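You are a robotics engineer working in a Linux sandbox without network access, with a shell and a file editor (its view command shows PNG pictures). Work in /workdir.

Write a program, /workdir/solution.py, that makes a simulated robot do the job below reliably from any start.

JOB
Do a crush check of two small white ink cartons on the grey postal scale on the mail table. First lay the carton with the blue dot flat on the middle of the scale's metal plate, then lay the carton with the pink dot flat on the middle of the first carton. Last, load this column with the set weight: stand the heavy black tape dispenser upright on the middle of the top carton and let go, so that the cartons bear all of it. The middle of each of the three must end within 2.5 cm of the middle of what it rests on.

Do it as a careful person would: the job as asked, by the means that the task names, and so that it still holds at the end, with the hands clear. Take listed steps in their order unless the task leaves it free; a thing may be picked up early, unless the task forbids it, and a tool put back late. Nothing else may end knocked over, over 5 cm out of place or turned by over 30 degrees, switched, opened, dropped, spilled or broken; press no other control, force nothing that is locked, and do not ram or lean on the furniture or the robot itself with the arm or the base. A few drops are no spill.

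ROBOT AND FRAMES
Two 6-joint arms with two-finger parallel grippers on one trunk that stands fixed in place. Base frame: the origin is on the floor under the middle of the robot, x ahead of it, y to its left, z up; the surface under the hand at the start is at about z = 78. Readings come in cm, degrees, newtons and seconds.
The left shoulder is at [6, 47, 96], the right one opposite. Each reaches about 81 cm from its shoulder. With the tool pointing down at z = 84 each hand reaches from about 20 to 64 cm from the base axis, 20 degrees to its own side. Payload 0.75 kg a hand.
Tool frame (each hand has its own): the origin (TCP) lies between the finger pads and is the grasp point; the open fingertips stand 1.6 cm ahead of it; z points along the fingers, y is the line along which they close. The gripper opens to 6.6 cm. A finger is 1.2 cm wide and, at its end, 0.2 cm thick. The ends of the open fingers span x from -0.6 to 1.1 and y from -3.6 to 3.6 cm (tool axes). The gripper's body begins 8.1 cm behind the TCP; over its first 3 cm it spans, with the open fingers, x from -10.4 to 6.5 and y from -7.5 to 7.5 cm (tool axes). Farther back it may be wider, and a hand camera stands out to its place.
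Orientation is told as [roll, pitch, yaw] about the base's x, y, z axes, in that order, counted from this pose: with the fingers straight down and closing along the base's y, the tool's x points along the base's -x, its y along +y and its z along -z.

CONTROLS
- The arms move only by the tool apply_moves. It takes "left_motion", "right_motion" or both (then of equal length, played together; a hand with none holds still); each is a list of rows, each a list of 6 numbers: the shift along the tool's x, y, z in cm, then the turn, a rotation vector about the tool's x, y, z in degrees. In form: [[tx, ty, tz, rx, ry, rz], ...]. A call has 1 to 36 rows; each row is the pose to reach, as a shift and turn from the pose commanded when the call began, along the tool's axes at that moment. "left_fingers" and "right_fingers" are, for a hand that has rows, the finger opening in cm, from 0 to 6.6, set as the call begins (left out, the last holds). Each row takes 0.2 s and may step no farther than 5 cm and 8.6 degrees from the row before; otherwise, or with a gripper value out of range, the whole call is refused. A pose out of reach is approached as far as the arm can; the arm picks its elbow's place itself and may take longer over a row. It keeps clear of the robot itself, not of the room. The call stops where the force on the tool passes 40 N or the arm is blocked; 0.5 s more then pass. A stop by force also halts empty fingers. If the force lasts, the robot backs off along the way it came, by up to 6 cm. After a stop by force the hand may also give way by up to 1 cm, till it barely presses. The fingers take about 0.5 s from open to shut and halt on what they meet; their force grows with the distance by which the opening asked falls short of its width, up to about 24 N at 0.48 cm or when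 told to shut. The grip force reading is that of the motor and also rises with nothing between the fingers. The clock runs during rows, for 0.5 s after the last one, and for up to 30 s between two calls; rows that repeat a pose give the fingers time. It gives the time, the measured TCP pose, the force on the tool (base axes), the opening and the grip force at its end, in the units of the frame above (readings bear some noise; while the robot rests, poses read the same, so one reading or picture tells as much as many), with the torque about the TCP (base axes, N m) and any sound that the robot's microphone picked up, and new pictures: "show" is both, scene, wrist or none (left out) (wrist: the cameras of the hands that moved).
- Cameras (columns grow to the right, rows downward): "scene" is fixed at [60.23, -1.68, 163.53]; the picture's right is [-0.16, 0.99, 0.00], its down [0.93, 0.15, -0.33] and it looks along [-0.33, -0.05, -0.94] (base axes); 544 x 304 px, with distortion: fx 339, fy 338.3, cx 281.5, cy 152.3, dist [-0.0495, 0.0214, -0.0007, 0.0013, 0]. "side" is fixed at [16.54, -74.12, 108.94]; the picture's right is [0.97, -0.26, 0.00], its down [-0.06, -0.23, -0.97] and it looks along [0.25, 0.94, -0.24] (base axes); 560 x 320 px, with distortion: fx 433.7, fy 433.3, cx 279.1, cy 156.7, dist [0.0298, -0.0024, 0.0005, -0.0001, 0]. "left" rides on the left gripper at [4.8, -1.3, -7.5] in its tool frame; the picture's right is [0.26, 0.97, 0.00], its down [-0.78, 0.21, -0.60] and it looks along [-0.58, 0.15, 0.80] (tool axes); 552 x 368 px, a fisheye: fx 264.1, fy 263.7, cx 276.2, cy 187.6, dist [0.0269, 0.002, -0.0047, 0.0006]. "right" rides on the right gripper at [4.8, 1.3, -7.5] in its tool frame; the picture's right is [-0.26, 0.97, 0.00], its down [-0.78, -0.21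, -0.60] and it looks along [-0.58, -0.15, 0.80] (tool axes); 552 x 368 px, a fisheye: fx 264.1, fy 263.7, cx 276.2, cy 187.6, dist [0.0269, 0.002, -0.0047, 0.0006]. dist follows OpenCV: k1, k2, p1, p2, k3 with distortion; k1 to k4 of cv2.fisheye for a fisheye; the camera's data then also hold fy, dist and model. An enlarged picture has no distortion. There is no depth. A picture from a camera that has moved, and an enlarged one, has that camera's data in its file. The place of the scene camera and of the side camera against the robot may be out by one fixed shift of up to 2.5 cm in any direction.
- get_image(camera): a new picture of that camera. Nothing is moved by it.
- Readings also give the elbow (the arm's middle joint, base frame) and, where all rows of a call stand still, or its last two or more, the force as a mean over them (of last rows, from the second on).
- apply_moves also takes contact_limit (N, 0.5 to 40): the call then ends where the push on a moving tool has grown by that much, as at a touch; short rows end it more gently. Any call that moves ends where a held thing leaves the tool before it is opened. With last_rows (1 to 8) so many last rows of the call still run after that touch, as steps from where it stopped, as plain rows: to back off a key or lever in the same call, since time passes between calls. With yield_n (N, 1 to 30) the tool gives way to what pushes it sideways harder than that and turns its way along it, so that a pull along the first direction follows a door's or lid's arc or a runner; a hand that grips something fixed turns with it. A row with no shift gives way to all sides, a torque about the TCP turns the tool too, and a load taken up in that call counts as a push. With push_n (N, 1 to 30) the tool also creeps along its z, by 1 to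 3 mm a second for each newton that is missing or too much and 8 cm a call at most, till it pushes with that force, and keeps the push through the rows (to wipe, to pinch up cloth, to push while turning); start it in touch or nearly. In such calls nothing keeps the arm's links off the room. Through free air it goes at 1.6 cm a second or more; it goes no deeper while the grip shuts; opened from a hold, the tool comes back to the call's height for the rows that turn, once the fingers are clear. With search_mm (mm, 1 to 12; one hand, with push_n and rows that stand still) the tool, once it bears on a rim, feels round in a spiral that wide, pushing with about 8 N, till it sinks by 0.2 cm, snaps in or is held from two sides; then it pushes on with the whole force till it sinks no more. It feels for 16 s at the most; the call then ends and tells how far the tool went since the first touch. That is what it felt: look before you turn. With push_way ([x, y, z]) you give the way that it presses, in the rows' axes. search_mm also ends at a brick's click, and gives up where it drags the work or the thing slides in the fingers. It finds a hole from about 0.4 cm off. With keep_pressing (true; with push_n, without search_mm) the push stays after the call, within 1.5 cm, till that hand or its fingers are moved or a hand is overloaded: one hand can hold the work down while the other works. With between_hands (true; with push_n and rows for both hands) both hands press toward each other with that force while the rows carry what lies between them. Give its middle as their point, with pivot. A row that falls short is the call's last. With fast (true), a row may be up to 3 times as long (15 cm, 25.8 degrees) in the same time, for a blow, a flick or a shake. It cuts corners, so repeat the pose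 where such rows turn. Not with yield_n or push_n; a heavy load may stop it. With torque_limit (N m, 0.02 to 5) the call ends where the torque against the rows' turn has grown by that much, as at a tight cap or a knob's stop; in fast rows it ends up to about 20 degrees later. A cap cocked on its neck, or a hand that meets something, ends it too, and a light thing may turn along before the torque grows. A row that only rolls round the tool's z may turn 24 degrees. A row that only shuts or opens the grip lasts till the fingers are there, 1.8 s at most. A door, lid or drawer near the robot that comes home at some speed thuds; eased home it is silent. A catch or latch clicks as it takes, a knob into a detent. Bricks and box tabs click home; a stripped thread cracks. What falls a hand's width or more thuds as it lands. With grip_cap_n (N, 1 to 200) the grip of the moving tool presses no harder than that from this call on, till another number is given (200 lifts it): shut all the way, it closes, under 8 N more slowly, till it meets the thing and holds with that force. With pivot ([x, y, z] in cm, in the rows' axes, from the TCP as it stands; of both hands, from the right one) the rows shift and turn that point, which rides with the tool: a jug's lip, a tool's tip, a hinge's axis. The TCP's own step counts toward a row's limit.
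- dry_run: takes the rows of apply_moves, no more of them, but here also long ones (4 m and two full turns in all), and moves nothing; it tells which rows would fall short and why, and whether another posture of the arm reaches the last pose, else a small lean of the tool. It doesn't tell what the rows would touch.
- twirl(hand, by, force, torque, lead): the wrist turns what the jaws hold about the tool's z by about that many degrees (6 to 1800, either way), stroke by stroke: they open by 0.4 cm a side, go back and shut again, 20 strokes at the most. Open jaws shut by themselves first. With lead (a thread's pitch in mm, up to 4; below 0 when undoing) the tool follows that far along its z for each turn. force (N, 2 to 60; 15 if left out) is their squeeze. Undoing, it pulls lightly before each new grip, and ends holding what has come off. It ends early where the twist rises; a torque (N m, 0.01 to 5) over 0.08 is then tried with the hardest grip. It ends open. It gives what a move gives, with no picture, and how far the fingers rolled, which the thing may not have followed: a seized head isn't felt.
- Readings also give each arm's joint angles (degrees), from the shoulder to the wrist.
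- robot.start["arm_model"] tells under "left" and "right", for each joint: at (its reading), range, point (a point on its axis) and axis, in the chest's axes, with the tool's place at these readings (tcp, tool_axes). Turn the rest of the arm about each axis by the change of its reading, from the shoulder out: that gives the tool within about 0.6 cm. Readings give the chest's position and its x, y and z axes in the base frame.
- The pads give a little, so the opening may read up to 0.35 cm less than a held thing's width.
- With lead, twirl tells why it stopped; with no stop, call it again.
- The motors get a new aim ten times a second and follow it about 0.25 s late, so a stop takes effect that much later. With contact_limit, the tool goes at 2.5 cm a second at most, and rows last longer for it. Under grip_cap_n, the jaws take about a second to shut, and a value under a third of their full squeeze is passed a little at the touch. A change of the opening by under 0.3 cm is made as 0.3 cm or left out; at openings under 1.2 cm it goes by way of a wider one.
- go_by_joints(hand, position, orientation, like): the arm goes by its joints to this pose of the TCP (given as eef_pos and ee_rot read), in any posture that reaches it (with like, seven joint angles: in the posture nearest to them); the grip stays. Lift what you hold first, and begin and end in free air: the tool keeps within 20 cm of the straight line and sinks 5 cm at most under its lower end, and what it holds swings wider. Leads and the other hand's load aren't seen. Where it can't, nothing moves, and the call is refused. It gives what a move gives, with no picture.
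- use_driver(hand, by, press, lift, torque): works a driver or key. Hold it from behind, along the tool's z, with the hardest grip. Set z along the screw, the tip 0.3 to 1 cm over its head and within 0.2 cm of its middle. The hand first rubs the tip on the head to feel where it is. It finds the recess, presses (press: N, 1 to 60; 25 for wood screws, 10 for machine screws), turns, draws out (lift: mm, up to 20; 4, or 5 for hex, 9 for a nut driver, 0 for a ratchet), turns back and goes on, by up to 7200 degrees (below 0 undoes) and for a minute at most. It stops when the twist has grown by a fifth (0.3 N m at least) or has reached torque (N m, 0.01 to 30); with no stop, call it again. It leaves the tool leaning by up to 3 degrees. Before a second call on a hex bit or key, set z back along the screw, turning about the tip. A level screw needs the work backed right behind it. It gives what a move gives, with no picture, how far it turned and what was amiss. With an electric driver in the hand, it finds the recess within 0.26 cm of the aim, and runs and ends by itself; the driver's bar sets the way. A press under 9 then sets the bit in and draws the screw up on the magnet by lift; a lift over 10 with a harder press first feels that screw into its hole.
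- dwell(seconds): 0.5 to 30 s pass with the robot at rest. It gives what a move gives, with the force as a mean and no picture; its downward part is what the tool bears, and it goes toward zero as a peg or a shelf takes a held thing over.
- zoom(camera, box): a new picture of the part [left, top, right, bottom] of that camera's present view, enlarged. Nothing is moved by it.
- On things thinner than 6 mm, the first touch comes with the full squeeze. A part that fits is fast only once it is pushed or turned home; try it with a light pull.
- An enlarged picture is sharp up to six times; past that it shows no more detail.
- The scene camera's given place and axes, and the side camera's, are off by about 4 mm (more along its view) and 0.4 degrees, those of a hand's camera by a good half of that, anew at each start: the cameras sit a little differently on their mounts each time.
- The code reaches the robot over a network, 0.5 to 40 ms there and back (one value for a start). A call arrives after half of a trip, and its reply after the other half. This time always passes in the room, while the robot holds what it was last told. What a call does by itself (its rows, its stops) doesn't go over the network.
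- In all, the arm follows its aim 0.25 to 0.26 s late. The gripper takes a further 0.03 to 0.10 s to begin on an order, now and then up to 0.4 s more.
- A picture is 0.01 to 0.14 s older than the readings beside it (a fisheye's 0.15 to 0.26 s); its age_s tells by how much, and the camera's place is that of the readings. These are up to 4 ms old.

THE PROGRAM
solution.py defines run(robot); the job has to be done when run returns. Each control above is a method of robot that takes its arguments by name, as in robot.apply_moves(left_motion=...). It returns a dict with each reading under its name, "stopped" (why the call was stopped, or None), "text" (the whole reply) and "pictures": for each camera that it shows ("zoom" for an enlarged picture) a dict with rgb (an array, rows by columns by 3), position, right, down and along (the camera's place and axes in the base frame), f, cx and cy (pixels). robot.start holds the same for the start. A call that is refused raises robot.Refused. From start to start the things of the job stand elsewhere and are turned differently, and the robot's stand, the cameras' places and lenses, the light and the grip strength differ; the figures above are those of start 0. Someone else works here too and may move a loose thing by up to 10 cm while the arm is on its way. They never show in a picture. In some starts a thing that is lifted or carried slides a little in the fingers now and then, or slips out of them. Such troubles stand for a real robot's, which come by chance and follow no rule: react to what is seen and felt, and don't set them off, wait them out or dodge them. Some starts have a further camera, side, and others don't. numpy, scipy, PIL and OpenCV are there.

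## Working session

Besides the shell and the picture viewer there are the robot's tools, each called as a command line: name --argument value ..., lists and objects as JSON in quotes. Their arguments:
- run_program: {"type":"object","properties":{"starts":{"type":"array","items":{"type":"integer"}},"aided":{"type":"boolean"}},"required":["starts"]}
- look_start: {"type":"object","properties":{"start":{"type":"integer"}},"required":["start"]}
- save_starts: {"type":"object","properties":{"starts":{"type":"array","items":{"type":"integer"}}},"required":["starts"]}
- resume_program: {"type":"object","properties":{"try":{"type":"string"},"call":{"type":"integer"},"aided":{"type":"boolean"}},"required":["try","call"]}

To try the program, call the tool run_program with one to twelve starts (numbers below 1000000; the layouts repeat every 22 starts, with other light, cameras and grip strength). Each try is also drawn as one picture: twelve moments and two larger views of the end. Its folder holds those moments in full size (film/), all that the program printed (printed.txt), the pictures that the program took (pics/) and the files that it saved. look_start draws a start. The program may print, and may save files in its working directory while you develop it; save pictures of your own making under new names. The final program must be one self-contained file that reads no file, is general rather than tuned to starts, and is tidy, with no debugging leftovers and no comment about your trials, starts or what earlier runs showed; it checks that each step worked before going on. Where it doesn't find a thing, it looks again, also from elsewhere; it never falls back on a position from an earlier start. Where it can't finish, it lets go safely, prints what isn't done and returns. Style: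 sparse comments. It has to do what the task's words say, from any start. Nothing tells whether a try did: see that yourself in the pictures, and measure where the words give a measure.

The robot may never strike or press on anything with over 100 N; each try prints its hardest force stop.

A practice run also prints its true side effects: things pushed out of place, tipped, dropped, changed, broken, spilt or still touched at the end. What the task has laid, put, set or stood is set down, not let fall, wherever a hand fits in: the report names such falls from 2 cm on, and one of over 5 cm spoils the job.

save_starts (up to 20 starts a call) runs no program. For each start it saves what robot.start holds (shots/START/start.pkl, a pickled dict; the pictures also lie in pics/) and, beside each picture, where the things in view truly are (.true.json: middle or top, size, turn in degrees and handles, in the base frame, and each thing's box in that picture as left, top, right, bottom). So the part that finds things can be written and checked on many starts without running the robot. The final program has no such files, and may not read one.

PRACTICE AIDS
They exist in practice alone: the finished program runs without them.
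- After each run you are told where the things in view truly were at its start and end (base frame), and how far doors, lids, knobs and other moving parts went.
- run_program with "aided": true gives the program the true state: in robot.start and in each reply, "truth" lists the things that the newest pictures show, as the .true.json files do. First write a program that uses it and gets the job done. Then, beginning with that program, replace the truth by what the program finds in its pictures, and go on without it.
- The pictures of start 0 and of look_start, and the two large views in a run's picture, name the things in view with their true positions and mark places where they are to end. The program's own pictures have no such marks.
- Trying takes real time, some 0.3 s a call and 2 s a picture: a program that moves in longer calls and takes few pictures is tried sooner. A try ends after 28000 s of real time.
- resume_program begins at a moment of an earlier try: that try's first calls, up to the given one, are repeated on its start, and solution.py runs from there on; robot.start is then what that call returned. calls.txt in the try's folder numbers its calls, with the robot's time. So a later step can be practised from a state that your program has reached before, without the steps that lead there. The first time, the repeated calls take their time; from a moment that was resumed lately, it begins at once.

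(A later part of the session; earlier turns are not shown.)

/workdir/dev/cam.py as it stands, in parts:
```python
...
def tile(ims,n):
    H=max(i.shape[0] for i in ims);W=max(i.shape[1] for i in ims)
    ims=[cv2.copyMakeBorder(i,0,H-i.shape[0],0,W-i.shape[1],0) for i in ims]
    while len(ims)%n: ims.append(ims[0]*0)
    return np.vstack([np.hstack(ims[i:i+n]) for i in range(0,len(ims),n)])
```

View /workdir/dev/m1.png

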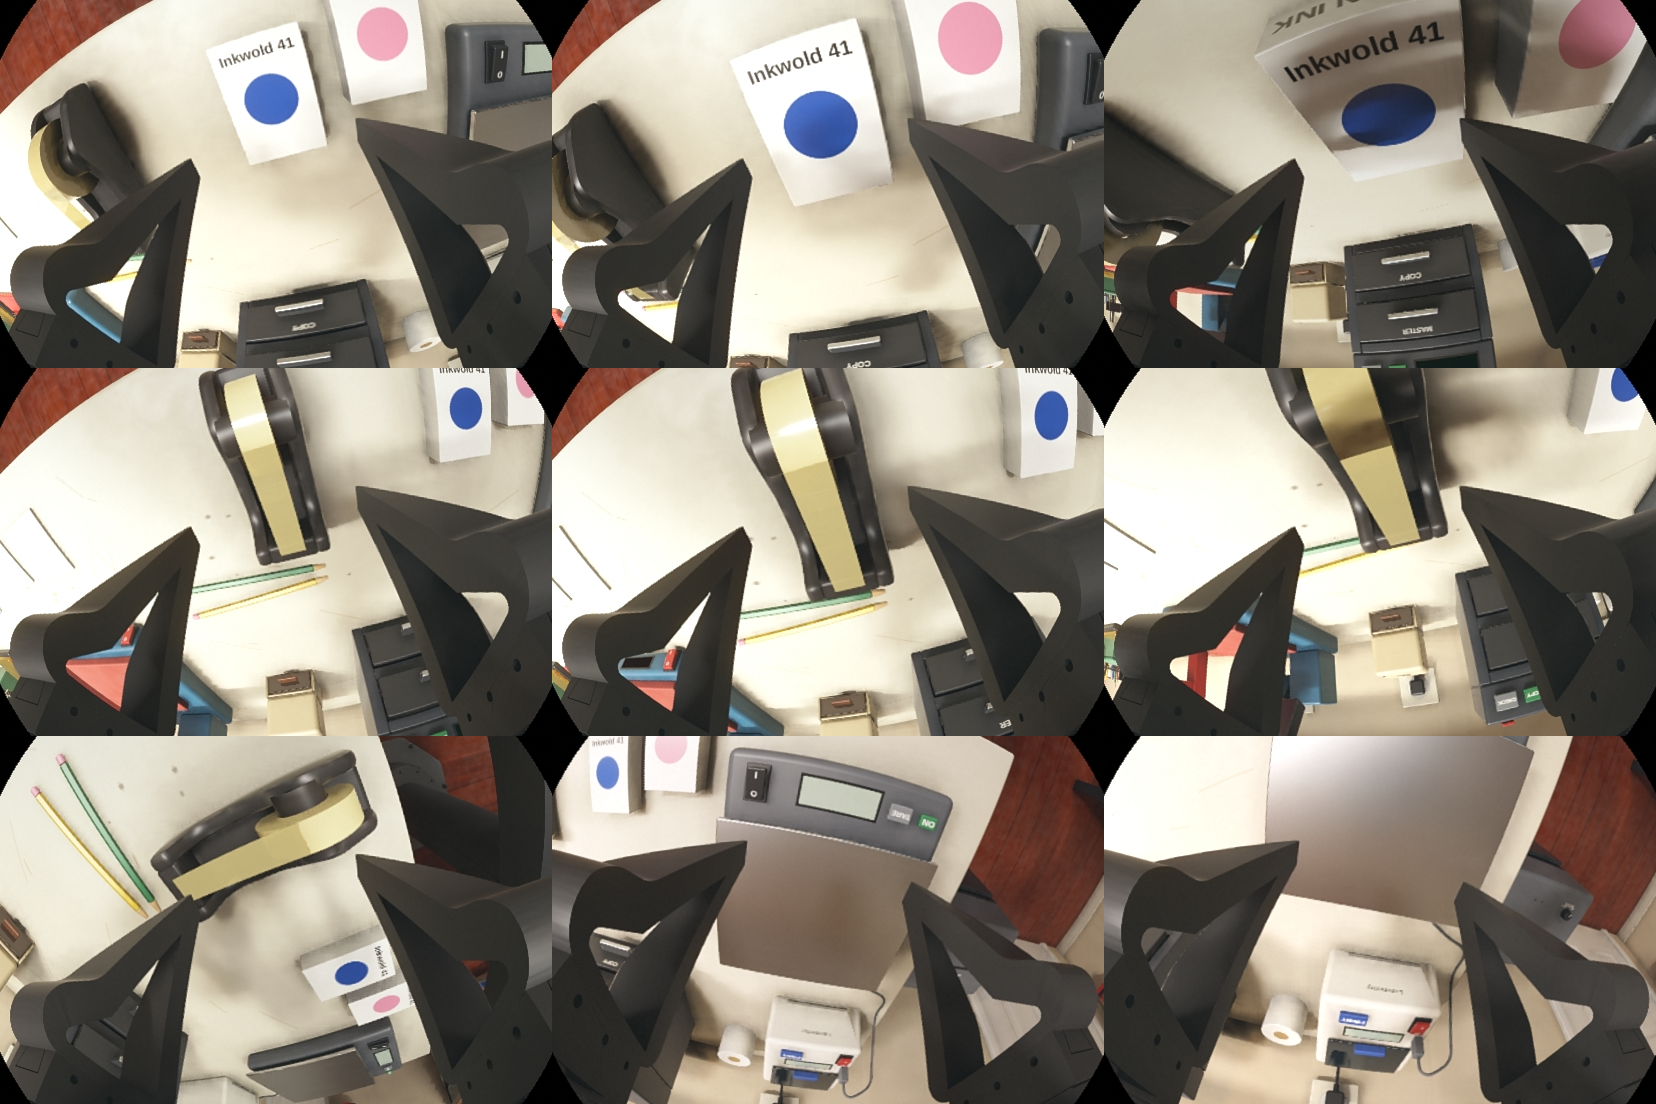

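```bash
mkdir -p /workdir/src; cd /workdir/src; cat > a_geom.py <<'E'
"""Crush check: stack two ink cartons on the postal scale and load them with the tape dispenser.

Lengths are in cm, angles in degrees, poses are 4x4 matrices. The frame of a thing has its
origin under its middle, x along its length and z up.
"""
import cv2
import numpy as np
from scipy.spatial.transform import Rotation

TABLE = 78.0
UP = np.array([0.0, 0.0, 1.0])
TOOL_DOWN = np.diag([-1.0, 1.0, -1.0, 1.0])


# ---------------------------------------------------------------- geometry

def pose(position=(0, 0, 0), turn=(0, 0, 0)):
    T = np.eye(4)
    T[:3, :3] = Rotation.from_rotvec(turn, degrees=True).as_matrix()
    T[:3, 3] = position
    return T


def flat(x, y, z, yaw):
    return pose((x, y, z), (0, 0, yaw))


def inv(T):
    return np.linalg.inv(T)


def apply(T, points):
    return np.asarray(points, float) @ T[:3, :3].T + T[:3, 3]


def unit(v):
    return v / (np.linalg.norm(v, axis=-1, keepdims=True) + 1e-12)


def turn_of(R):
    return Rotation.from_matrix(R[:3, :3]).as_rotvec(degrees=True)


def yaw_of(T):
    return np.degrees(np.arctan2(T[1, 0], T[0, 0]))


def tilt_of(T):
    return np.degrees(np.arccos(np.clip(T[2, 2], -1, 1)))


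def levelled(T, z=None):
    return flat(T[0, 3], T[1, 3], T[2, 3] if z is None else z, yaw_of(T))


def apart(A, B):
    return np.linalg.norm(A[:2, 3] - B[:2, 3])


def nudged(T, step):
    """T shifted by step[:3] and turned about its own origin by step[3:], in base axes."""
    N = pose(turn=step[3:]) @ T
    N[:3, 3] = T[:3, 3] + step[:3]
    return N


def difference(A, B):
    """The step for which nudged(B, step) is A."""
    return np.r_[A[:3, 3] - B[:3, 3], turn_of(A[:3, :3] @ B[:3, :3].T)]


def box_distance(points, low, high):
    d = np.maximum(np.asarray(low) - points, points - np.asarray(high))
    return np.linalg.norm(np.maximum(d, 0), axis=-1) + np.minimum(d.max(-1), 0)


def along(corners, spacing):
    """Evenly spaced points of a polyline, and its tangents there."""
    corners = np.asarray(corners, float)
    points, tangents = [], []
    for a, b in zip(corners[:-1], corners[1:]):
        n = max(1, round(np.linalg.norm(b - a) / spacing))
        points.append(a + (b - a) * ((np.arange(n) + 0.5) / n)[:, None])
        tangents.append(np.tile(unit(b - a), (n, 1)))
    return np.vstack(points), np.vstack(tangents)


def rectangle(x0, x1, y0, y1, z):
    return [(x0, y0, z), (x1, y0, z), (x1, y1, z), (x0, y1, z), (x0, y0, z)]


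E
cat > b_view.py <<'E'
# ---------------------------------------------------------------- pictures

class View:
    """A picture with its camera."""

    def __init__(self, picture):
        self.rgb = np.asarray(picture["rgb"], np.float32)
        u, _, v = np.linalg.svd(np.array([picture[k] for k in ("right", "down", "along")], float).T)
        self.axes, self.position = u @ v, np.array(picture["position"], float)
        self.focal = np.array([picture["f"], picture.get("fy", picture["f"])])
        self.centre = np.array([picture["cx"], picture["cy"]])
        self.fisheye = picture.get("model") == "fisheye"
        self.dist = np.array(picture.get("dist", np.zeros(5)), float)
        self.open = np.zeros(self.rgb.shape[:2], np.uint8)
        self.open[3:-3, 3:-3] = 1
        if self.fisheye:
            v, u = np.indices(self.open.shape)
            self.open[np.hypot(u - self.centre[0], v - self.centre[1]) > 1.07 * self.focal[0]] = 0
        grey = self.rgb.mean(-1)
        light = self.rgb[(grey > np.percentile(grey, 70)) & (self.rgb.max(-1) < 254)]
        if len(light) > 500:
            white = np.median(light, 0)
            self.rgb = self.rgb * (white.mean() / white).astype(np.float32)

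    def project(self, points):
        x, y, z = np.moveaxis((np.asarray(points, float) - self.position) @ self.axes, -1, 0)
        if self.fisheye:
            r = np.hypot(x, y) + 1e-9
            t = np.minimum(np.arctan2(r, z), 1.5)
            gain = t * np.polyval(np.r_[self.dist[3::-1], 1], t * t) / r
            return np.stack([x * gain, y * gain], -1) * self.focal + self.centre
        z = np.maximum(z, 0.1)
        x, y = np.clip(x / z, -3, 3), np.clip(y / z, -3, 3)
        k1, k2, p1, p2, k3 = self.dist
        r2 = x * x + y * y
        gain = 1 + r2 * (k1 + r2 * (k2 + r2 * k3))
        return np.stack([x * gain + 2 * p1 * x * y + p2 * (r2 + 2 * x * x),
                         y * gain + 2 * p2 * x * y + p1 * (r2 + 2 * y * y)], -1) * self.focal + self.centre

    def colours(self, pixels):
        return cv2.remap(self.rgb, pixels.astype(np.float32), None, cv2.INTER_LINEAR, borderMode=cv2.BORDER_REPLICATE)

    def shows(self, pixels):
        u, v = np.moveaxis(np.rint(pixels).astype(int), -1, 0)
        return self.open[np.clip(v, 0, self.open.shape[0] - 1), np.clip(u, 0, self.open.shape[1] - 1)] > 0

    def hide(self, corners, margin=4):
        """Leave out the part of the picture that a convex body covers."""
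        corners = np.asarray(corners, float)
        t = np.linspace(0, 1, 5)[:, None, None, None]
        pixels = self.project((corners[:, None] * t + corners[None] * (1 - t)).reshape(-1, 3))
        hull = cv2.convexHull(np.rint(pixels).astype(np.int32))
        cv2.fillConvexPoly(self.open, hull, 0)
        cv2.polylines(self.open, [hull], True, 0, 2 * margin)

    def pixels_per_cm(self, point):
        return self.focal[0] / np.linalg.norm(point - self.position)


E
cat > c_things.py <<'E'
# ---------------------------------------------------------------- the things

ANY = (0.0, 0.0, 0.0)
DARKER = (-1 / 3, -1 / 3, -1 / 3)
LIGHTER = (1 / 3, 1 / 3, 1 / 3)
YELLOWER = (0.5, 0.5, -1.0)


class Edges:
    """Points on edges of a thing; `inner` is the colour that the inner side has more of."""

    def __init__(self, name, points, tangents, outward, inner, weight=1.0):
        self.name, self.points, self.tangents, self.outward = name, points, tangents, outward
        self.inner, self.weight = inner, weight

    def only(self, keep):
        return Edges(self.name, self.points[keep], self.tangents[keep], self.outward[keep], self.inner, self.weight)


def painted(name, corners, spacing, inner, weight=1.0):
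    """The border of a patch on a top face, given anticlockwise."""
    points, tangents = along(corners, spacing)
    return Edges(name, points, tangents, np.cross(tangents, UP), inner, weight)


class Thing:
    """A known shape. `pose` is where it was last seen."""

    def __init__(self, name):
        self.name, self.pose = name, None

    def clear(self, points, eye, start):
        """Whether the lines of sight through the points miss the thing, from `start` cm beyond them."""
        steps = np.arange(-10, start, 0.4)
        return self.distance(points[:, None] + unit(points - eye)[:, None] * steps[:, None]).min(1) > 0

    def outline(self, name, lines, radius, eye, inner, weight=1.0):
        """The parts of rounded edges that stand against the background."""
        points, tangents = (np.vstack(part) for part in zip(*(along(line, 0.5) for line in lines)))
        side = unit(np.cross(tangents, points - eye))
        outward = np.vstack([side, -side])
        points, tangents = np.vstack([points, points]) + radius * outward, np.vstack([tangents, tangents])
        edges = Edges(name, points, tangents, outward, inner, weight)
        across = np.abs((unit(points - eye) * tangents).sum(1)) < 0.9
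        return edges.only(across & self.clear(points + 0.12 * outward, eye, 10))

    def corners(self):
        x, y, z = self.size
        return np.array([(a * x / 2, b * y / 2, c * z) for a in (-1, 1) for b in (-1, 1) for c in (0, 1)])


class Carton(Thing):
    size = (9.0, 6.0, 2.4)
    dot = 1.8
    mark_height = 2.4

    def __init__(self, name, colour):
        super().__init__(name)
        self.colour = colour

    def distance(self, points):
        return box_distance(points, (-4.5, -3, 0), (4.5, 3, 2.4))

    def edges(self, eye):
        a = np.linspace(0, 2 * np.pi, 49)
        circle = np.c_[self.dot * np.cos(a), self.dot * np.sin(a), np.full(49, 2.4)]
        foot = [rectangle(-4.5, 4.5, -3, 3, 0)]
        return [painted("mark", circle, 1, self.colour),
                painted("rim", rectangle(-4.5, 4.5, -3, 3, 2.4), 0.35, ANY),
                self.outline("foot", foot, 0, eye, ANY, 0.2)]

    def likeness(self, plan):
        """How much each place of a plan view looks like the thing, and how it would be turned."""
        colour = plan.rgb @ np.float32(self.colour)
        grey = plan.rgb.mean(-1)
        disc = plan.mean(colour, lambda x, y: np.hypot(x, y) < 1.45)
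        ring = [lambda x, y, a=a: (abs(np.hypot(x, y) - 2.45) < 0.3) & (np.cos(np.arctan2(y, x) - a) > 0.8)
                for a in np.arange(6) * np.pi / 3]
        around = np.sort([plan.mean(colour, part) for part in ring], 0)
        light = np.sort([plan.mean(grey, part) for part in ring], 0)[1]
        darker = light > plan.mean(grey, lambda x, y: np.hypot(x, y) < 1.45)
        return (disc - around[-2] - 0.5 * (around[-2] - around[1])) / (light + 60) * darker, None


class Dispenser(Thing):
    size = (15.0, 5.8, 7.2)
    mark_height = 6.5
    rounding = 0.5
    wall = np.array([(-7.0, 0.5), (-7.0, 2.3), (-6.5, 2.9), (-5.2, 3.8), (-4.0, 4.55), (-3.2, 4.7), (-2.4, 4.5),
                     (-1.4, 3.9), (-0.3, 3.3), (1.0, 2.9), (2.3, 2.7), (3.7, 2.65), (5.0, 3.2), (5.7, 4.2),
                     (6.1, 5.0), (7.0, 5.0), (7.0, 0.5)])
    roll = (-3.2, 4.3, 2.9)
    tape_end = (6.5, 5.6)
    tape_half = 0.95

    def distance(self, points):
        x, y, z = np.moveaxis(points, -1, 0)
        top = self.wall[1:-1]
        slope = np.interp(x, (top[1:, 0] + top[:-1, 0]) / 2, np.diff(top[:, 1]) / np.diff(top[:, 0]))
        above = (z - np.interp(x, *top.T)) / np.hypot(1, slope)
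        r = self.rounding
        d = np.stack([abs(x) - 7.5 + r, abs(y) - 2.9 + r, np.maximum(above, r - z)], -1)
        body = np.linalg.norm(np.maximum(d, 0), axis=-1) + np.minimum(d.max(-1), 0) - r
        from_hub = np.hypot(x - self.roll[0], z - self.roll[1])
        roll = np.maximum(from_hub - self.roll[2], abs(y) - self.tape_half)
        hub = np.maximum(from_hub - 1.5, abs(y) - 2.3)
        return np.minimum(body, np.minimum(roll, hub))

    def edges(self, eye):
        side = 2.9 - self.rounding
        loop = np.vstack([self.wall, self.wall[:1]])
        lines = [np.insert(loop, 1, y, axis=1) for y in (-side, side)]
        lines += [[(x, -side, z), (x, side, z)] for x, z in self.wall[[0, -1]]]
        (cx, cz, r), (ex, ez), h = self.roll, self.tape_end, self.tape_half
        leaves = np.arctan2(ez - cz, ex - cx) + np.arccos(r / np.hypot(ex - cx, ez - cz))
        a = np.linspace(leaves, 3.0, 14)
        path = np.vstack([[ex, ez], np.c_[cx + r * np.cos(a), cz + r * np.sin(a)]])
        tape = []
        for s in (-1, 1):
            points, tangents = along(np.insert(path, 1, s * h, axis=1), 0.35)
            sight = unit(points - eye)
            facing = (np.cross(tangents, (0, 1, 0)) * sight).sum(1) > 0.2
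            beside = points[:, [0, 2]] + sight[:, [0, 2]] * (0.3 / np.maximum(abs(sight[:, 1:2]), 0.1))
            on_roll = (s * sight[:, 1] < 0.02) & (np.hypot(*(beside - (cx, cz)).T) < r + 0.7)
            outward = np.tile((0.0, s, 0.0), (len(points), 1))
            tape.append(Edges("mark", points, tangents, outward, YELLOWER).only(facing & ~on_roll))
        end = painted("end", [(ex, -0.8 * h, ez), (ex, 0.8 * h, ez)], 0.25, YELLOWER)
        return tape + [end, self.outline("rim", lines, self.rounding, eye, DARKER, 0.7)]

    def likeness(self, plan):
        yellow = plan.rgb @ np.float32(YELLOWER)
        grey = plan.rgb.mean(-1)

        def score(yaw):
            def part(image, x0, x1, y0, y1):
                return plan.mean(image, lambda x, y: (x > x0) & (x < x1) & (y > y0) & (y < y1), yaw)
            strip = np.minimum(part(yellow, -5, 0, -0.7, 0.7), part(yellow, 0, 5, -0.7, 0.7))
            light = part(grey, -5, 5, -0.7, 0.7)
            flanks = [(-5, 5, -2.3, -1.3), (-5, 5, 1.3, 2.3)]
            beside = np.maximum(*(part(yellow, *f) for f in flanks))
            dark = np.minimum(*(part(grey, *f) for f in flanks))
            return (strip - beside) / (light + 60) * np.clip(3 * (1 - dark / (light + 1)), 0, 1)

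        return plan.best_turn(score, np.arange(0, 180, 9))


class Scale(Thing):
    """Its origin lies under the middle of the plate, with the panel toward -x."""
    size = (18.0, 20.0, 4.4)
    mark_height = 3.1
    display = (-13.5, -10.9, -3.25, 3.25)

    def distance(self, points):
        body = box_distance(points, (-14.3, -9.3, 0.7), (8.3, 9.3, 2.3)) - 0.7
        return np.minimum(body, box_distance(points, (-9, -10, 3.9), (9, 10, 4.4)))

    def edges(self, eye):
        lines = [rectangle(-14.3, 8.3, -9.3, 9.3, z) for z in (0.7, 2.3)]
        return [painted("mark", rectangle(*self.display, self.mark_height), 0.4, LIGHTER),
                painted("rim", rectangle(-9, 9, -10, 10, 4.4), 0.8, ANY),
                self.outline("foot", lines, 0.7, eye, DARKER, 0.3)]

    def likeness(self, plan):
        grey = np.log(plan.rgb.mean(-1) + 15)

        def score(yaw):
            def part(x0, x1, y0, y1):
                return plan.mean(grey, lambda x, y: (x > x0) & (x < x1) & (y > y0) & (y < y1), yaw)
            lit = np.minimum(part(-1, 1, -2.9, 0), part(-1, 1, 0, 2.9))
            panel = np.max([part(-2.3, -1.5, -3, 3), part(1.5, 2.3, -3, 3),
                            part(-1.2, 1.2, -4.5, -3.5), part(-1.2, 1.2, 3.5, 4.5)], 0)
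            return lit - panel

        return plan.best_turn(score, np.arange(0, 180, 9))


E
cat > d_find.py <<'E'
# ---------------------------------------------------------------- finding things

class Plan:
    """A view resampled on a level plane, as seen from straight above."""
    cell = 0.25

    def __init__(self, view, z, area):
        self.xs, self.ys = np.arange(area[0], area[1], self.cell), np.arange(area[2], area[3], self.cell)
        x, y = np.meshgrid(self.xs, self.ys, indexing="ij")
        pixels = view.project(np.stack([x, y, np.full_like(x, z)], -1))
        self.rgb, self.seen = view.colours(pixels), view.shows(pixels)

    def mean(self, image, inside, yaw=0.0):
        x, y = np.mgrid[-24:25, -24:25] * self.cell
        c, s = np.cos(np.radians(yaw)), np.sin(np.radians(yaw))
        kernel = inside(c * x + s * y, c * y - s * x).astype(np.float32)
        return cv2.filter2D(image, -1, kernel / kernel.sum())

    @staticmethod
    def best_turn(score, yaws):
        scores = np.array([score(yaw) for yaw in yaws])
        return scores.max(0), yaws[scores.argmax(0)]

    def peaks(self, score, count, least):
        score = np.where(self.seen, score, -1).astype(np.float32)
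        for _ in range(count):
            i, j = np.unravel_index(score.argmax(), score.shape)
            if score[i, j] < least:
                return
            yield i, j
            cv2.circle(score, (int(j), int(i)), int(4 / self.cell), -1, -1)


class Trace:
    """The edges of a thing at a pose, with the picture's contrast across them."""

    def __init__(self, view, thing, T, reach):
        groups = thing.edges(apply(inv(T), view.position))

        def joined(value):
            return np.concatenate([value(g) for g in groups])

        points = joined(lambda g: g.points)
        pixels = view.project(apply(T, points))
        ahead = view.project(apply(T, points + 0.05 * joined(lambda g: g.tangents))) - pixels
        out = view.project(apply(T, points + 0.05 * joined(lambda g: g.outward))) - pixels
        ahead = unit(ahead)
        normals = ahead[:, ::-1] * (1, -1)
        normals *= np.sign((normals * out).sum(1))[:, None]
        keep = view.shows(pixels)
        self.all_names = joined(lambda g: np.full(len(g.points), g.name))
        self.names, self.points, self.pixels, self.normals = (a[keep] for a in (self.all_names, points, pixels, normals))
        self.weights = joined(lambda g: np.full(len(g.points), g.weight))[keep]
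        if not keep.any():
            return
        inner = joined(lambda g: np.tile(g.inner, (len(g.points), 1)))[keep]
        self.offsets = np.arange(-np.ceil(reach) - 1, np.ceil(reach) + 1.1, 0.5)
        across = self.pixels[:, None] + self.normals[:, None] * self.offsets[:, None]
        colours = np.mean([view.colours(across + k * ahead[keep][:, None]) for k in (-2, -1, 0, 1, 2)], 0)
        step = colours[:, :-4] - colours[:, 4:]
        self.offsets = self.offsets[2:-2]
        signed = (step * inner[:, None]).sum(-1)
        contrast = np.where(inner.any(1)[:, None], signed, np.linalg.norm(step, axis=-1) / 1.7)
        self.contrast = contrast / (colours.mean((1, 2))[:, None] + 60) * view.shows(across[:, 2:-2])

    def nearest(self, reach):
        """Offset and contrast of the most likely edge across each point."""
        c = self.contrast
        peak = (c[:, 1:-1] >= c[:, :-2]) & (c[:, 1:-1] >= c[:, 2:])
        merit = np.sqrt(np.maximum(c[:, 1:-1], 0)) * peak * np.exp(-0.7 * (self.offsets[1:-1] / reach) ** 2)
        rows, k = np.arange(len(c)), merit.argmax(1) + 1
        a, b, d = c[rows, k - 1], c[rows, k], c[rows, k + 1]
        fine = np.clip(0.25 * (d - a) / (2 * b - a - d + 1e-9), -0.5, 0.5)
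        return self.offsets[k] + fine, b * (merit.max(1) > 0)


class Sighting:
    """A fitted pose, with the share of the thing's edges that the picture bears out."""

    def __init__(self, view, thing, T):
        self.pose = T
        near = max(1.0, 0.07 * view.pixels_per_cm(T[:3, 3]))
        trace = Trace(view, thing, T, 3 * near)
        self.quality = self.mark = self.rim = self.shown = 0.0
        if len(trace.points) < 20:
            return
        offsets, contrast = trace.nearest(3 * near)
        good = (abs(offsets) < near) * np.clip(contrast / 0.02, 0, 1)
        self.mark, self.rim = (good[trace.names == n].sum() / max(12, (trace.names == n).sum()) for n in ("mark", "rim"))
        self.shown = len(trace.points) / len(trace.all_names)
        self.quality = self.mark * self.rim


def fit(view, thing, start, prior, slack, reaches=(0.9, 0.7, 0.5, 0.35, 0.25, 0.15, 0.15)):
    """Pull the pose onto the picture's edges. `slack` is how far each of its six values may leave the prior."""
    T = start
    for reach in reaches:
        reach = max(2.0, reach * view.pixels_per_cm(T[:3, 3]))
        trace = Trace(view, thing, T, reach)
        if len(trace.points) < 20:
            break
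        offsets, contrast = trace.nearest(reach)
        trust = trace.weights * np.clip(contrast / 0.05, 0, 1)
        moved = [view.project(apply(nudged(T, 0.01 * e), trace.points)) - trace.pixels for e in np.eye(6)]
        J = np.stack([(m * trace.normals).sum(1) / 0.01 for m in moved], 1)
        hold = 1 / np.square(slack)
        step = np.zeros(6)
        for width in (0.6, 0.4, 0.3, 0.25):
            w = trust / (1 + ((offsets - J @ step) / (width * reach)) ** 2) ** 2 / max(1.0, reach / 3) ** 2
            step = np.linalg.solve((J.T * w) @ J + np.diag(hold), (J.T * w) @ offsets + hold * difference(prior, T))
        T = nudged(T, step)
    return Sighting(view, thing, T)


def carton_turns(view, carton, x, y, z):
    """The likeliest yaws of a carton whose dot is at (x, y), from its rim and its line of print."""
    yaws = np.arange(0, 360, 3)
    rim = painted("rim", rectangle(-4.5, 4.5, -3, 3, 2.4), 0.3, ANY)
    line = np.linspace((3.35, -2.3, 2.4), (3.35, 2.3, 2.4), 30)
    scores = []
    for yaw in yaws:
        T = flat(x, y, z, yaw)
        pixels = view.project(apply(T, rim.points[:, None] + rim.outward[:, None] * np.linspace(-0.45, 0.45, 7)[:, None]))
        c = np.log(view.colours(pixels) + 30)
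        steps = np.minimum(np.linalg.norm(c[:, 2:] - c[:, :-2], axis=-1), 0.25) * view.shows(pixels[:, 3:4])
        rows = np.log(view.colours(view.project(apply(T, line + np.array([[[-0.75, 0, 0]], [[0, 0, 0]], [[0.7, 0, 0]]])))) + 30)
        before, text, after = rows.mean((1, 2))
        scores.append(np.mean([part.mean(0).max() for part in np.array_split(steps, 10)])
                      + 0.7 * np.clip(min(before, after) - text, 0, 0.25))
    scores = np.maximum(scores[:60], scores[60:])
    tops = np.flatnonzero((scores >= np.roll(scores, 1)) & (scores >= np.roll(scores, -1)))
    return yaws[tops[np.argsort(-scores[tops])][:2]]


def search(view, thing, area, z, slack, count=3):
    """The best sighting of a thing that stands at height z within area (x0, x1, y0, y1), or None."""
    plan = Plan(view, z + thing.mark_height, area)
    score, yaws = thing.likeness(plan)
    best = None
    for i, j in plan.peaks(score, count, max(0.012, 0.3 * (score * plan.seen).max())):
        x, y = plan.xs[i], plan.ys[j]
        if isinstance(thing, Carton):
            starts = [flat(x, y, z, yaw) for yaw in carton_turns(view, thing, x, y, z)]
        elif isinstance(thing, Scale):
            starts = [flat(x, y, z, yaws[i, j] + half) @ pose((12.2, 0, 0)) for half in (0, 180)]
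        else:
            starts = [flat(x, y, z, yaws[i, j] + half) @ pose((s, 0, 0)) for half in (0, 180) for s in (-0.9, 0.5)]
        for start in starts:
            seen = fit(view, thing, start, start, slack)
            if best is None or seen.quality > best.quality:
                best = seen
    return best


E
cat > ../dev/build.sh <<'E'
cd /workdir/src; cat [a-z]_*.py > ../dev/core.py
E
sh ../dev/build.sh; cd ..; cat > dev/util.py <<'E'
import json,glob,pickle,numpy as np,cv2,sys
from core import *
from cam import tile
np.set_printoptions(precision=2,suppress=True,linewidth=200)
NAMES={'blue':'cyan ink box','pink':'magenta ink box','disp':'tape dispenser','scale':'postal scale pan'}
def things(): return {'blue':Carton('blue',(-1.,0,1.)),'pink':Carton('pink',(1.,-1.,0.)),'disp':Dispenser('disp'),'scale':Scale('scale')}
def tpose(t):
    n=t['name']
    if 'ink' in n: return flat(*t['centre'][:2],t['centre'][2]-1.2,t['yaw']-90)
    if 'disp' in n: return flat(*t['centre'][:2],t['centre'][2]-3.6,t['yaw']+180)
    return flat(*t['top'][:2],78,t['yaw']+90)
def truth(s):
    T={}
    for f in glob.glob(f'/workdir/shots/{s%22}/pics/*.true.json')+glob.glob(f'/workdir/shots/{s%22+22}/pics/*.true.json'):
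        for t in json.load(open(f))['things']: T[t['name']]=t
    return {k:tpose(T[n]) for k,n in NAMES.items()}
def draw(im,view,thing,T,k=1):
    tr=Trace(view,thing,T,3)
    for p,n in zip(tr.pixels,tr.names):
        cv2.circle(im,(int(((p[0]+.5)*k-.5)*16),int(((p[1]+.5)*k-.5)*16)),14,{'mark':(0,0,255),'rim':(0,200,0)}.get(n,(255,0,255)),-1,cv2.LINE_AA,4)
    return im
def img(pic,k=1): return cv2.resize(np.ascontiguousarray(pic['rgb'][:,:,::-1]),None,fx=k,fy=k,interpolation=cv2.INTER_CUBIC)
def err(T,G,sym=False):
    d=difference(T,G)
    if sym and abs(d[5])+abs(d[4])+abs(d[3])>90: d=difference(T@flat(0,0,0,180),G)
    return d
E
cat > dev/t_scene.py <<'E'
from util import *
import time
for s in range(int(sys.argv[1]),int(sys.argv[2])):
    d=pickle.load(open(f'/workdir/shots/{s}/start.pkl','rb')); G=truth(s); v=View(d['pictures']['scene']); out=f'{s:2d}'; t0=time.time()
    for k,th in things().items():
        r=search(v,th,(22,72,-50,40),78,(5,5,.7,.7,.7,20))
        if r is None: out+=f' | {k} None'; continue
        e=err(r.pose,G[k],k in('blue','pink')); out+=f' | {k[0]} {e[0]:5.1f}{e[1]:5.1f}{e[2]:5.1f}{e[5]:4.0f} q{r.mark:.2f} {r.rim:.2f}'
    print(out,f'{time.time()-t0:.1f}s')
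E
cd dev; python3 t_scene.py 0 24
```

```text
 0 | b   0.3 -0.6  0.0 -90 q0.88 0.49 | p   0.4 -0.1  0.3   0 q1.00 1.00 | d  -1.7 -0.9 -0.1   2 q0.64 0.73 | s   0.5  0.3  0.1   1 q0.86 0.76 2.4s
 1 | b  -1.9 -0.3 -0.1 -85 q0.88 0.46 | p  -1.9  0.5  0.3  -0 q1.00 1.00 | d  -0.8  0.3  0.0  -2 q0.93 0.42 | s  -2.0  0.6  0.9   0 q0.86 0.92 2.1s
 2 | b  33.5-21.3 -0.2  88 q0.50 0.42 | p  -1.8  0.6  0.7  -0 q1.00 1.00 | d  21.4-29.4 -0.1 180 q0.24 0.52 | s  -1.9  0.8  1.1  -0 q0.84 1.00 2.0s
 3 | b  -0.1  1.5 -0.2  84 q0.73 0.71 | p   0.4  1.8  0.3   0 q1.00 1.00 | d   1.4  1.6 -0.3  -0 q0.86 0.91 | s   0.4  1.7  0.9   0 q0.98 1.00 1.9s
 4 | b  -1.1 -1.7  0.6   0 q0.48 1.00 | p   3.3-47.4 -0.0  65 q0.25 0.61 | d  -0.4 -2.3 -0.0   2 q0.78 0.77 | s  28.3-33.5 -0.4  -2 q0.64 0.43 2.0s
 5 | b  -1.1 -1.8  0.2  -0 q0.52 0.99 | p  -0.9 -1.9  0.3  -0 q1.00 1.00 | d   1.4 -2.0 -0.0-175 q0.89 0.51 | s  -0.8 -1.8  0.4  -0 q0.64 1.00 2.1s
 6 | b  -0.3  1.5 -0.0 -83 q0.92 0.46 | p   0.1  1.4 -0.2   0 q1.00 1.00 | d   2.7  1.1  0.0   1 q0.62 0.68 | s  29.7-26.9 -0.3   1 q0.64 0.78 2.0s
 7 | b   0.0  0.3  0.7  -0 q0.58 1.00 | p   0.4  0.3  0.3   0 q1.00 1.00 | d   1.5 -0.1 -0.4   1 q0.82 0.80 | s -24.1  0.5  0.2-180 q0.87 0.64 1.9s
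 8 | b   0.3 -1.3  0.0   0 q0.69 1.00 | p  12.5 -9.5  0.0   1 q0.25 0.54 | d   1.6 -1.7 -0.1   1 q0.87 0.81 | s   0.6 -1.0  0.7  -0 q0.84 0.99 2.0s
 9 | b  -1.1  0.8  0.5   1 q1.00 1.00 | p  -0.9  0.7  0.6   0 q1.00 0.99 | d  -1.2  0.3  0.0   0 q0.96 0.63 | s -25.9  1.0  0.0-179 q1.00 0.69 2.0s
10 | b  -0.6  1.9  0.4  -0 q0.56 1.00 | p  -0.4  1.9  0.5  -0 q1.00 1.00 | d  -0.2  1.7  0.0  -0 q0.69 0.90 | s  -0.3  1.8  1.3  -0 q1.00 0.98 2.1s
11 | b -11.8-14.7 -0.0  15 q0.60 0.52 | p  -1.4 -0.3  0.0   0 q1.00 1.00 | d  33.6-24.3  0.0-180 q0.42 0.59 | s -10.0-30.6 -0.1  92 q0.84 0.36 2.2s
12 | b  18.0-11.7 -0.1  82 q0.53 0.71 | p   0.5 -2.6  0.1   0 q1.00 1.00 | d   0.5 -2.8 -0.0  -0 q1.00 0.61 | s   0.7 -2.4  0.7  -0 q0.91 1.00 2.3s
13 | b  -0.2  0.2 -0.0 -90 q0.44 0.58 | p   0.1  0.7  0.5   1 q1.00 1.00 | d   2.2  0.5  0.0-174 q0.69 0.52 | s  -0.1  0.9  0.7   1 q1.00 0.90 1.9s
14 | b   0.9 -1.1  0.3  -0 q1.00 1.00 | p   1.1 -1.0  0.6  -0 q1.00 1.00 | d   1.9 -1.4 -0.1   1 q0.86 0.76 | s   1.2 -1.0  1.2  -0 q0.80 0.98 2.0s
15 | b  -2.0  0.0  0.3  -0 q0.96 1.00 | p  -1.9 -0.2 -0.0  -0 q1.00 0.99 | d  -2.1 -0.5 -0.1   2 q0.91 0.64 | s  -1.8  0.1  0.2  -0 q0.98 0.97 2.3s
16 | b  -0.7  0.8  0.3  -0 q0.58 0.79 | p   0.1  0.6  0.5  -0 q1.00 1.00 | d   1.2  0.5  0.3  -1 q0.85 0.63 | s   0.1  1.0  0.6  -0 q1.00 0.94 2.3s
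17 | b  -0.3 -1.5 -0.2  90 q0.75 0.54 | p  -0.1 -1.2  0.2  -0 q1.00 0.85 | d  -1.8 -1.5 -0.3  -1 q0.83 0.81 | s  -0.4 -1.0  0.7  -0 q1.00 0.61 2.0s
18 | b   0.9 -0.5  0.0 -90 q0.88 0.75 | p   1.3 -0.0  0.2   1 q1.00 1.00 | d   1.2 -0.3 -0.2  -2 q1.00 0.53 | s  26.6-29.9 -0.1   0 q0.59 0.54 2.1s
19 | b -10.7 42.0 -0.0   2 q0.34 0.74 | p  -1.0  1.0  0.7   0 q1.00 1.00 | d  -0.2  0.5 -0.1  -1 q0.98 0.52 | s -25.3  5.0  0.2 163 q0.49 0.46 2.1s
20 | b   0.1 -0.8  0.3  -0 q0.87 1.00 | p   0.1 -0.9 -0.0  -0 q1.00 1.00 | d   0.0 -1.0 -0.1  -1 q0.98 0.69 | s   0.2 -0.8  0.2  -0 q0.91 0.96 2.3s
21 | b  -0.0 -2.8  0.3   0 q0.77 1.00 | p   0.3 -2.6  0.3   1 q1.00 1.00 | d   0.3 -3.0  0.1   0 q1.00 0.61 | s -39.2-50.4 -0.1 161 q0.67 0.41 1.9s
22 | b  -1.6 -0.2  0.3   1 q0.56 1.00 | p  -1.6 -0.1  0.5   0 q1.00 1.00 | d  -3.1 -0.7 -0.1   1 q0.62 0.71 | s  -1.9  0.6 -0.6   1 q1.00 0.71 2.1s
23 | b  -1.7 -0.0  0.2   1 q0.94 0.99 | p  -1.8  0.1  0.1   1 q1.00 1.00 | d  -0.8 -0.5  0.1   5 q0.89 0.47 | s  -1.8  0.3  0.4   1 q0.64 0.98 2.2s
```

```bash
cd /workdir/dev; cat > t1.py <<'E'
from util import *
L=pickle.load(open('/workdir/runs/004_start0/log.pkl','rb')); G=truth(0); th=things()
v=View(L[0]['pic']); ims=[]
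im=img(L[0]['pic'],1)
for k in ['blue','pink']:
    r=fit(v,th[k],G[k],G[k],(5,5,.7,.7,.7,20)); print(k,err(r.pose,G[k]),r.mark,r.rim); draw(im,v,th[k],r.pose,1)
ims.append(im[:,:552])
L=pickle.load(open('/workdir/runs/005_start0/log.pkl','rb'))
for i,k in [(4,'blue'),(18,'disp')]:
    v=View(L[i]['pic']); im=img(L[i]['pic'],1)
    r=search(v,th[k],(25,55,-40,0),78,(5,5,1.5,4,4,20)); print(k,err(r.pose,G[k],True),r.mark,r.rim); draw(im,v,th[k],r.pose,1); ims.append(im)
cv2.imwrite('m1.png',tile(ims,3))
E
python3 t1.py
```

```text
blue [ 0.5  -0.06  0.31  0.28  0.16 -0.01] 1.0 1.0
pink [0.52 0.05 0.48 0.18 0.03 0.04] 1.0 1.0
blue [  0.24   0.02   0.38  -0.12   0.94 -88.9 ] 1.0 0.42293938362640926
disp [ 0.82 -0.34  0.01 -0.43 -1.37  1.43] 0.6420252163363551 0.8904109589041096
```

View /workdir/dev/m1.png

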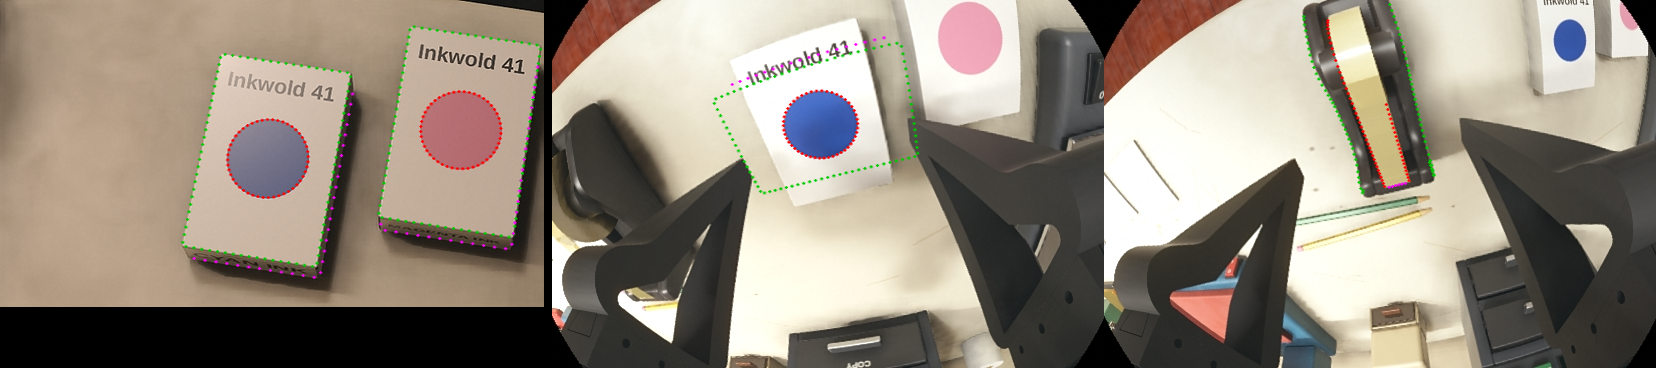

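```bash
cd /workdir/src; python3 - <<'E'
s=open('d_find.py').read()
s=s.replace('''            starts = [flat(x, y, z, yaw) for yaw in carton_turns(view, thing, x, y, z)]''','''            start = flat(x, y, z, 0)
            dot = fit(view, Dot(thing.colour), start, start, (3, 3, slack[2], 0.1, 0.1, 0.1), (1.0, 0.6, 0.3))
            if dot.mark < 0.4:
                continue
            starts = [flat(*dot.pose[:3, 3], yaw) for yaw in carton_turns(view, thing, *dot.pose[:3, 3])]''')
s=s.replace("seen = fit(view, thing, start, start, slack)","seen = fit(view, thing, start, levelled(start, z), slack)")
open('d_find.py','w').write(s)
s=open('c_things.py').read()
s=s.replace('''class Carton(Thing):
    size = (9.0, 6.0, 2.4)
    dot = 1.8
    mark_height = 2.4

    def __init__(self, name, colour):
        super().__init__(name)
        self.colour = colour
''','''class Dot:
    """The coloured dot of a carton by itself."""

    def __init__(self, colour):
        a = np.linspace(0, 2 * np.pi, 49)
        self.circle = painted("mark", np.c_[1.8 * np.cos(a), 1.8 * np.sin(a), np.full(49, 2.4)], 1, colour)

    def edges(self, eye):
        return [self.circle]


class Carton(Thing):
    size = (9.0, 6.0, 2.4)
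    mark_height = 2.4

    def __init__(self, name, colour):
        super().__init__(name)
        self.colour, self.dot = colour, Dot(colour)
''')
s=s.replace('''        a = np.linspace(0, 2 * np.pi, 49)
        circle = np.c_[self.dot * np.cos(a), self.dot * np.sin(a), np.full(49, 2.4)]
        foot = [rectangle(-4.5, 4.5, -3, 3, 0)]
        return [painted("mark", circle, 1, self.colour),''','''        foot = [rectangle(-4.5, 4.5, -3, 3, 0)]
        return [self.dot.circle,''')
open('c_things.py','w').write(s)
s=open('d_find.py').read().replace("Dot(thing.colour)","thing.dot"); open('d_find.py','w').write(s)
E
sh ../dev/build.sh; cd ../dev; cat >> util.py <<'E'
class Group(Thing):
    def __init__(s,parts,O): s.parts=[(t,inv(O)@T) for t,T in parts]
    def edges(s,eye):
        out=[]
        for t,T in s.parts:
            for g in t.edges(apply(inv(T),eye)):
                out.append(Edges(g.name,apply(T,g.points),g.tangents@T[:3,:3].T,g.outward@T[:3,:3].T,g.inner,g.weight))
        return out
def fingers(view,tool,opening=6.6):
    for s in(-1,1):
        o=opening/2
        pts=[(x,s*(o+y),z) for x0,x1,y0,y1,z in [(-0.6,0.9,0,0.3,1.6),(-2.9,3.0,0.4,2.7,-4.0),(-2.5,2.5,0.5,2.7,-7)] for x in(x0,x1) for y in (y0,y1)]
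        view.hide(apply(tool,pts))
def toolpose(st,h): return pose(st[h+'_eef_pos'],Rotation.from_euler('xyz',st[h+'_ee_rot'],degrees=True).as_rotvec(degrees=True))@TOOL_DOWN
E
cat > t2.py <<'E'
from util import *
L=pickle.load(open('/workdir/runs/005_start0/log.pkl','rb')); G=truth(0); th=things()
for i in range(0,44):
    e=L[i]; v=View(e['pic']); tool=toolpose(e['state'],e['cam']); fingers(v,tool); out=f"{i:2d} {e['cam'][0]} {tool[:3,3].round(0)} {np.round(e['state'][e['cam']+'_ee_rot'])}"
    for k in ['blue','pink','scale']:
        r=search(v,th[k],(G[k][0,3]-16,G[k][0,3]+8,G[k][1,3]-8,G[k][1,3]+8),78,(5,5,2.5,4,4,20))
        if r is None or r.quality<0.6 or r.shown<0.7: continue
        T=r.pose
        if k!='scale' and abs(yaw_of(T))>90: T=T@flat(0,0,0,180)
        true=G[k]@inv(T)@tool
        out+=f" | {k[0]} {difference(true,tool).round(1)} q{r.quality:.2f}"
    if '|' in out: print(out)
E
python3 t2.py
```

```text
 0 r [ 38. -12.  99.] [ 0. -0. -0.] | b [-0.8  0.1 -0.2  0.5 -0.2 -0.6] q1.00 | p [-0.7  0.1  0.2  0.3  0.4 -0.8] q1.00
 1 r [ 38. -12.  99.] [ 0. -0. -0.] | b [-0.4  0.1  0.1  0.5  1.4 -0.7] q1.00 | p [-0.5 -0.3 -0.1  1.6  1.  -0.7] q1.00
 2 r [ 39. -12.  90.] [ 1. -0. -0.] | b [-0.5 -0.  -0.1  1.   0.3 -0.9] q1.00 | p [-0.6 -0.1 -0.   0.9 -0.3 -1.4] q1.00
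 3 r [ 39. -12.  90.] [ 1. -0. -0.] | b [-0.4 -0.  -0.   1.   0.8 -1. ] q1.00 | p [-0.3 -0.2 -0.1  1.4  1.1 -1.2] q0.65
 4 r [ 39. -12.  85.] [ 1. -1. -0.] | b [-0.3  0.  -0.1  0.2  0.9 -1.1] q0.97
 5 r [ 39. -12.  85.] [ 1. -1. -0.] | b [-0.3 -0.  -0.1  1.   1.3 -1.3] q1.00
 6 r [ 39. -12.  83.] [ -2. -29.   1.] | b [-0.2 -0.4 -0.4 -0.1  1.2 -1.8] q0.97
 7 r [ 39. -12.  83.] [ -2. -29.   1.] | b [-0.2 -0.4 -0.4  0.3  1.  -2.1] q0.95
 9 r [ 38. -13.  88.] [ -2. -29.   1.] | b [-0.2 -0.5 -0.5  1.5  0.9 -1.5] q0.90
10 r [ 38. -12.  89.] [-0. -0. 45.] | b [-0.5 -0.4 -0.1  1.8  0.5 -1. ] q1.00
11 r [ 38. -12.  89.] [-0. -0. 45.] | b [-0.4 -0.4 -0.1  1.6  0.9 -1. ] q1.00
12 r [36. -4. 89.] [ -0. -30.   0.] | b [-0.2 -0.2 -0.5 -0.2  1.3 -1.4] q1.00
13 r [36. -4. 89.] [ -0. -30.   0.] | b [-0.2 -0.2 -0.4  0.   1.6 -1.6] q0.83 | p [-0.3 -0.4 -0.4  0.8  0.7 -1.2] q0.82
14 r [36. -4. 85.] [  0. -30.  -0.] | p [-0.1 -0.3 -0.4  0.1  1.  -1.3] q0.99
15 r [36. -4. 85.] [  0. -30.  -0.] | p [-0.2 -0.3 -0.5  0.5  1.  -1.4] q0.92
16 r [ 39. -29.  98.] [-1.  1.  0.] | b [-0.9  0.3  0.4  0.3 -0.3 -1.5] q1.00
17 r [ 39. -29.  98.] [-1.  1.  0.] | b [-0.6  0.1  0.1  0.8  0.4 -1.1] q0.98
18 r [ 40. -29.  92.] [ 0. -1.  0.] | b [-0.6  0.   0.4  0.4  0.2 -1.7] q1.00
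26 r [ 40. -29.  91.] [ 1.  1. 80.] | b [-0.5 -0.4  0.5  0.   0.3 -1.7] q1.00 | p [-0.3 -0.6  0.7  0.   0.5 -1.3] q1.00
27 r [ 40. -29.  91.] [ 1.  1. 80.] | b [-0.8 -0.5  0.4  0.2 -0.1 -2.3] q0.71 | p [-0.4 -0.5  0.3  0.4  0.3 -1.5] q1.00
32 l [ 40.  12. 105.] [-1.  0. -0.] | b [-0.8 -0.1  1.7  0.9 -1.  -1.9] q1.00
33 l [ 40.  12. 105.] [-1.  0. -0.] | p [ 0.2  0.   0.4 -0.8  0.2 -2.7] q1.00
34 l [40. 12. 96.] [-1. -0.  0.] | b [-0.4  0.1  1.   0.3 -0.8 -1.9] q1.00 | s [-0.  -0.1  0.3 -0.6 -0.4 -2.4] q0.93
35 l [40. 12. 96.] [-1. -0.  0.] | s [ -0.4   0.7   1.   12.   -0.7 177.2] q0.66
40 l [46. 12. 99.] [-1. 12. -0.] | s [ 0.4 -0.3  0.2 -1.5 -2.7 -2.5] q0.60
41 l [46. 12. 99.] [-1. 12. -0.] | s [ 0.3 -0.3  0.1 -1.4 -3.  -2.5] q0.61
43 l [39. -4. 87.] [ -0. -38.   0.] | p [-0.3 -0.1  0.1  1.2 -0.2 -2. ] q0.67
```

```bash
cd /workdir/dev; cat > t3.py <<'E'
from util import *
from scipy.optimize import least_squares
G=truth(0); th=things(); D=th['disp']
O=flat(40,-5,80,0); grp=Group([(th[k],G[k]) for k in('blue','pink','scale')],O)
views=[]
L=pickle.load(open('/workdir/runs/004_start0/log.pkl','rb'))
for cal,tgt in [(6,4),(7,5)]:
    v=View(L[cal]['pic']); r=search(v,th['pink'],(28,44,-12,4),78,(5,5,2.5,.7,.7,20)); T=r.pose
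    if abs(yaw_of(T))>90: T=T@flat(0,0,0,180)
    T=T@inv(G['pink'])@O
    r=fit(v,grp,T,T,(5,5,5,1,1,1)); r=fit(v,grp,r.pose,r.pose,(5,5,5,1,1,1),(.3,.2,.1,.1)); print(difference(r.pose,O),r.mark,r.rim)
    views.append([L[tgt]['pic'],View(L[tgt]['pic']),r.pose@inv(O)@G['disp'],(.3,.3,.15,.3,.3,.3)])
L=pickle.load(open('/workdir/runs/005_start0/log.pkl','rb'))
for i in [17,19,21,20,23,25,27,29,31]:
    e=L[i]; v=View(e['pic']); tool=toolpose(e['state'],e['cam']); fingers(v,tool)
    true=nudged(tool,np.array([-.5,-.1,.1,.4,.5,-1.5]))
    views.append([e['pic'],v,tool@inv(true)@G['disp'],(.4,.4,.4,.7,.7,.7)])
pickle.dump(views,open('dviews.pkl','wb'))
ims=[]
for p,v,T,sl in views[:8]:
    ims.append(draw(img(p),v,D,T)[:460])
cv2.imwrite('m1.png',tile([ims[i] for i in (0,1,3,4,5,7)],3))
E
python3 t3.py
```

```text
[ 0.76  0.04  1.17 -0.7   1.59  0.21] 0.6428571428571429 0.9105691056910569
[0.29 1.62 0.96 0.15 0.48 0.21] 0.7285714285714285 0.9586466165413534
```

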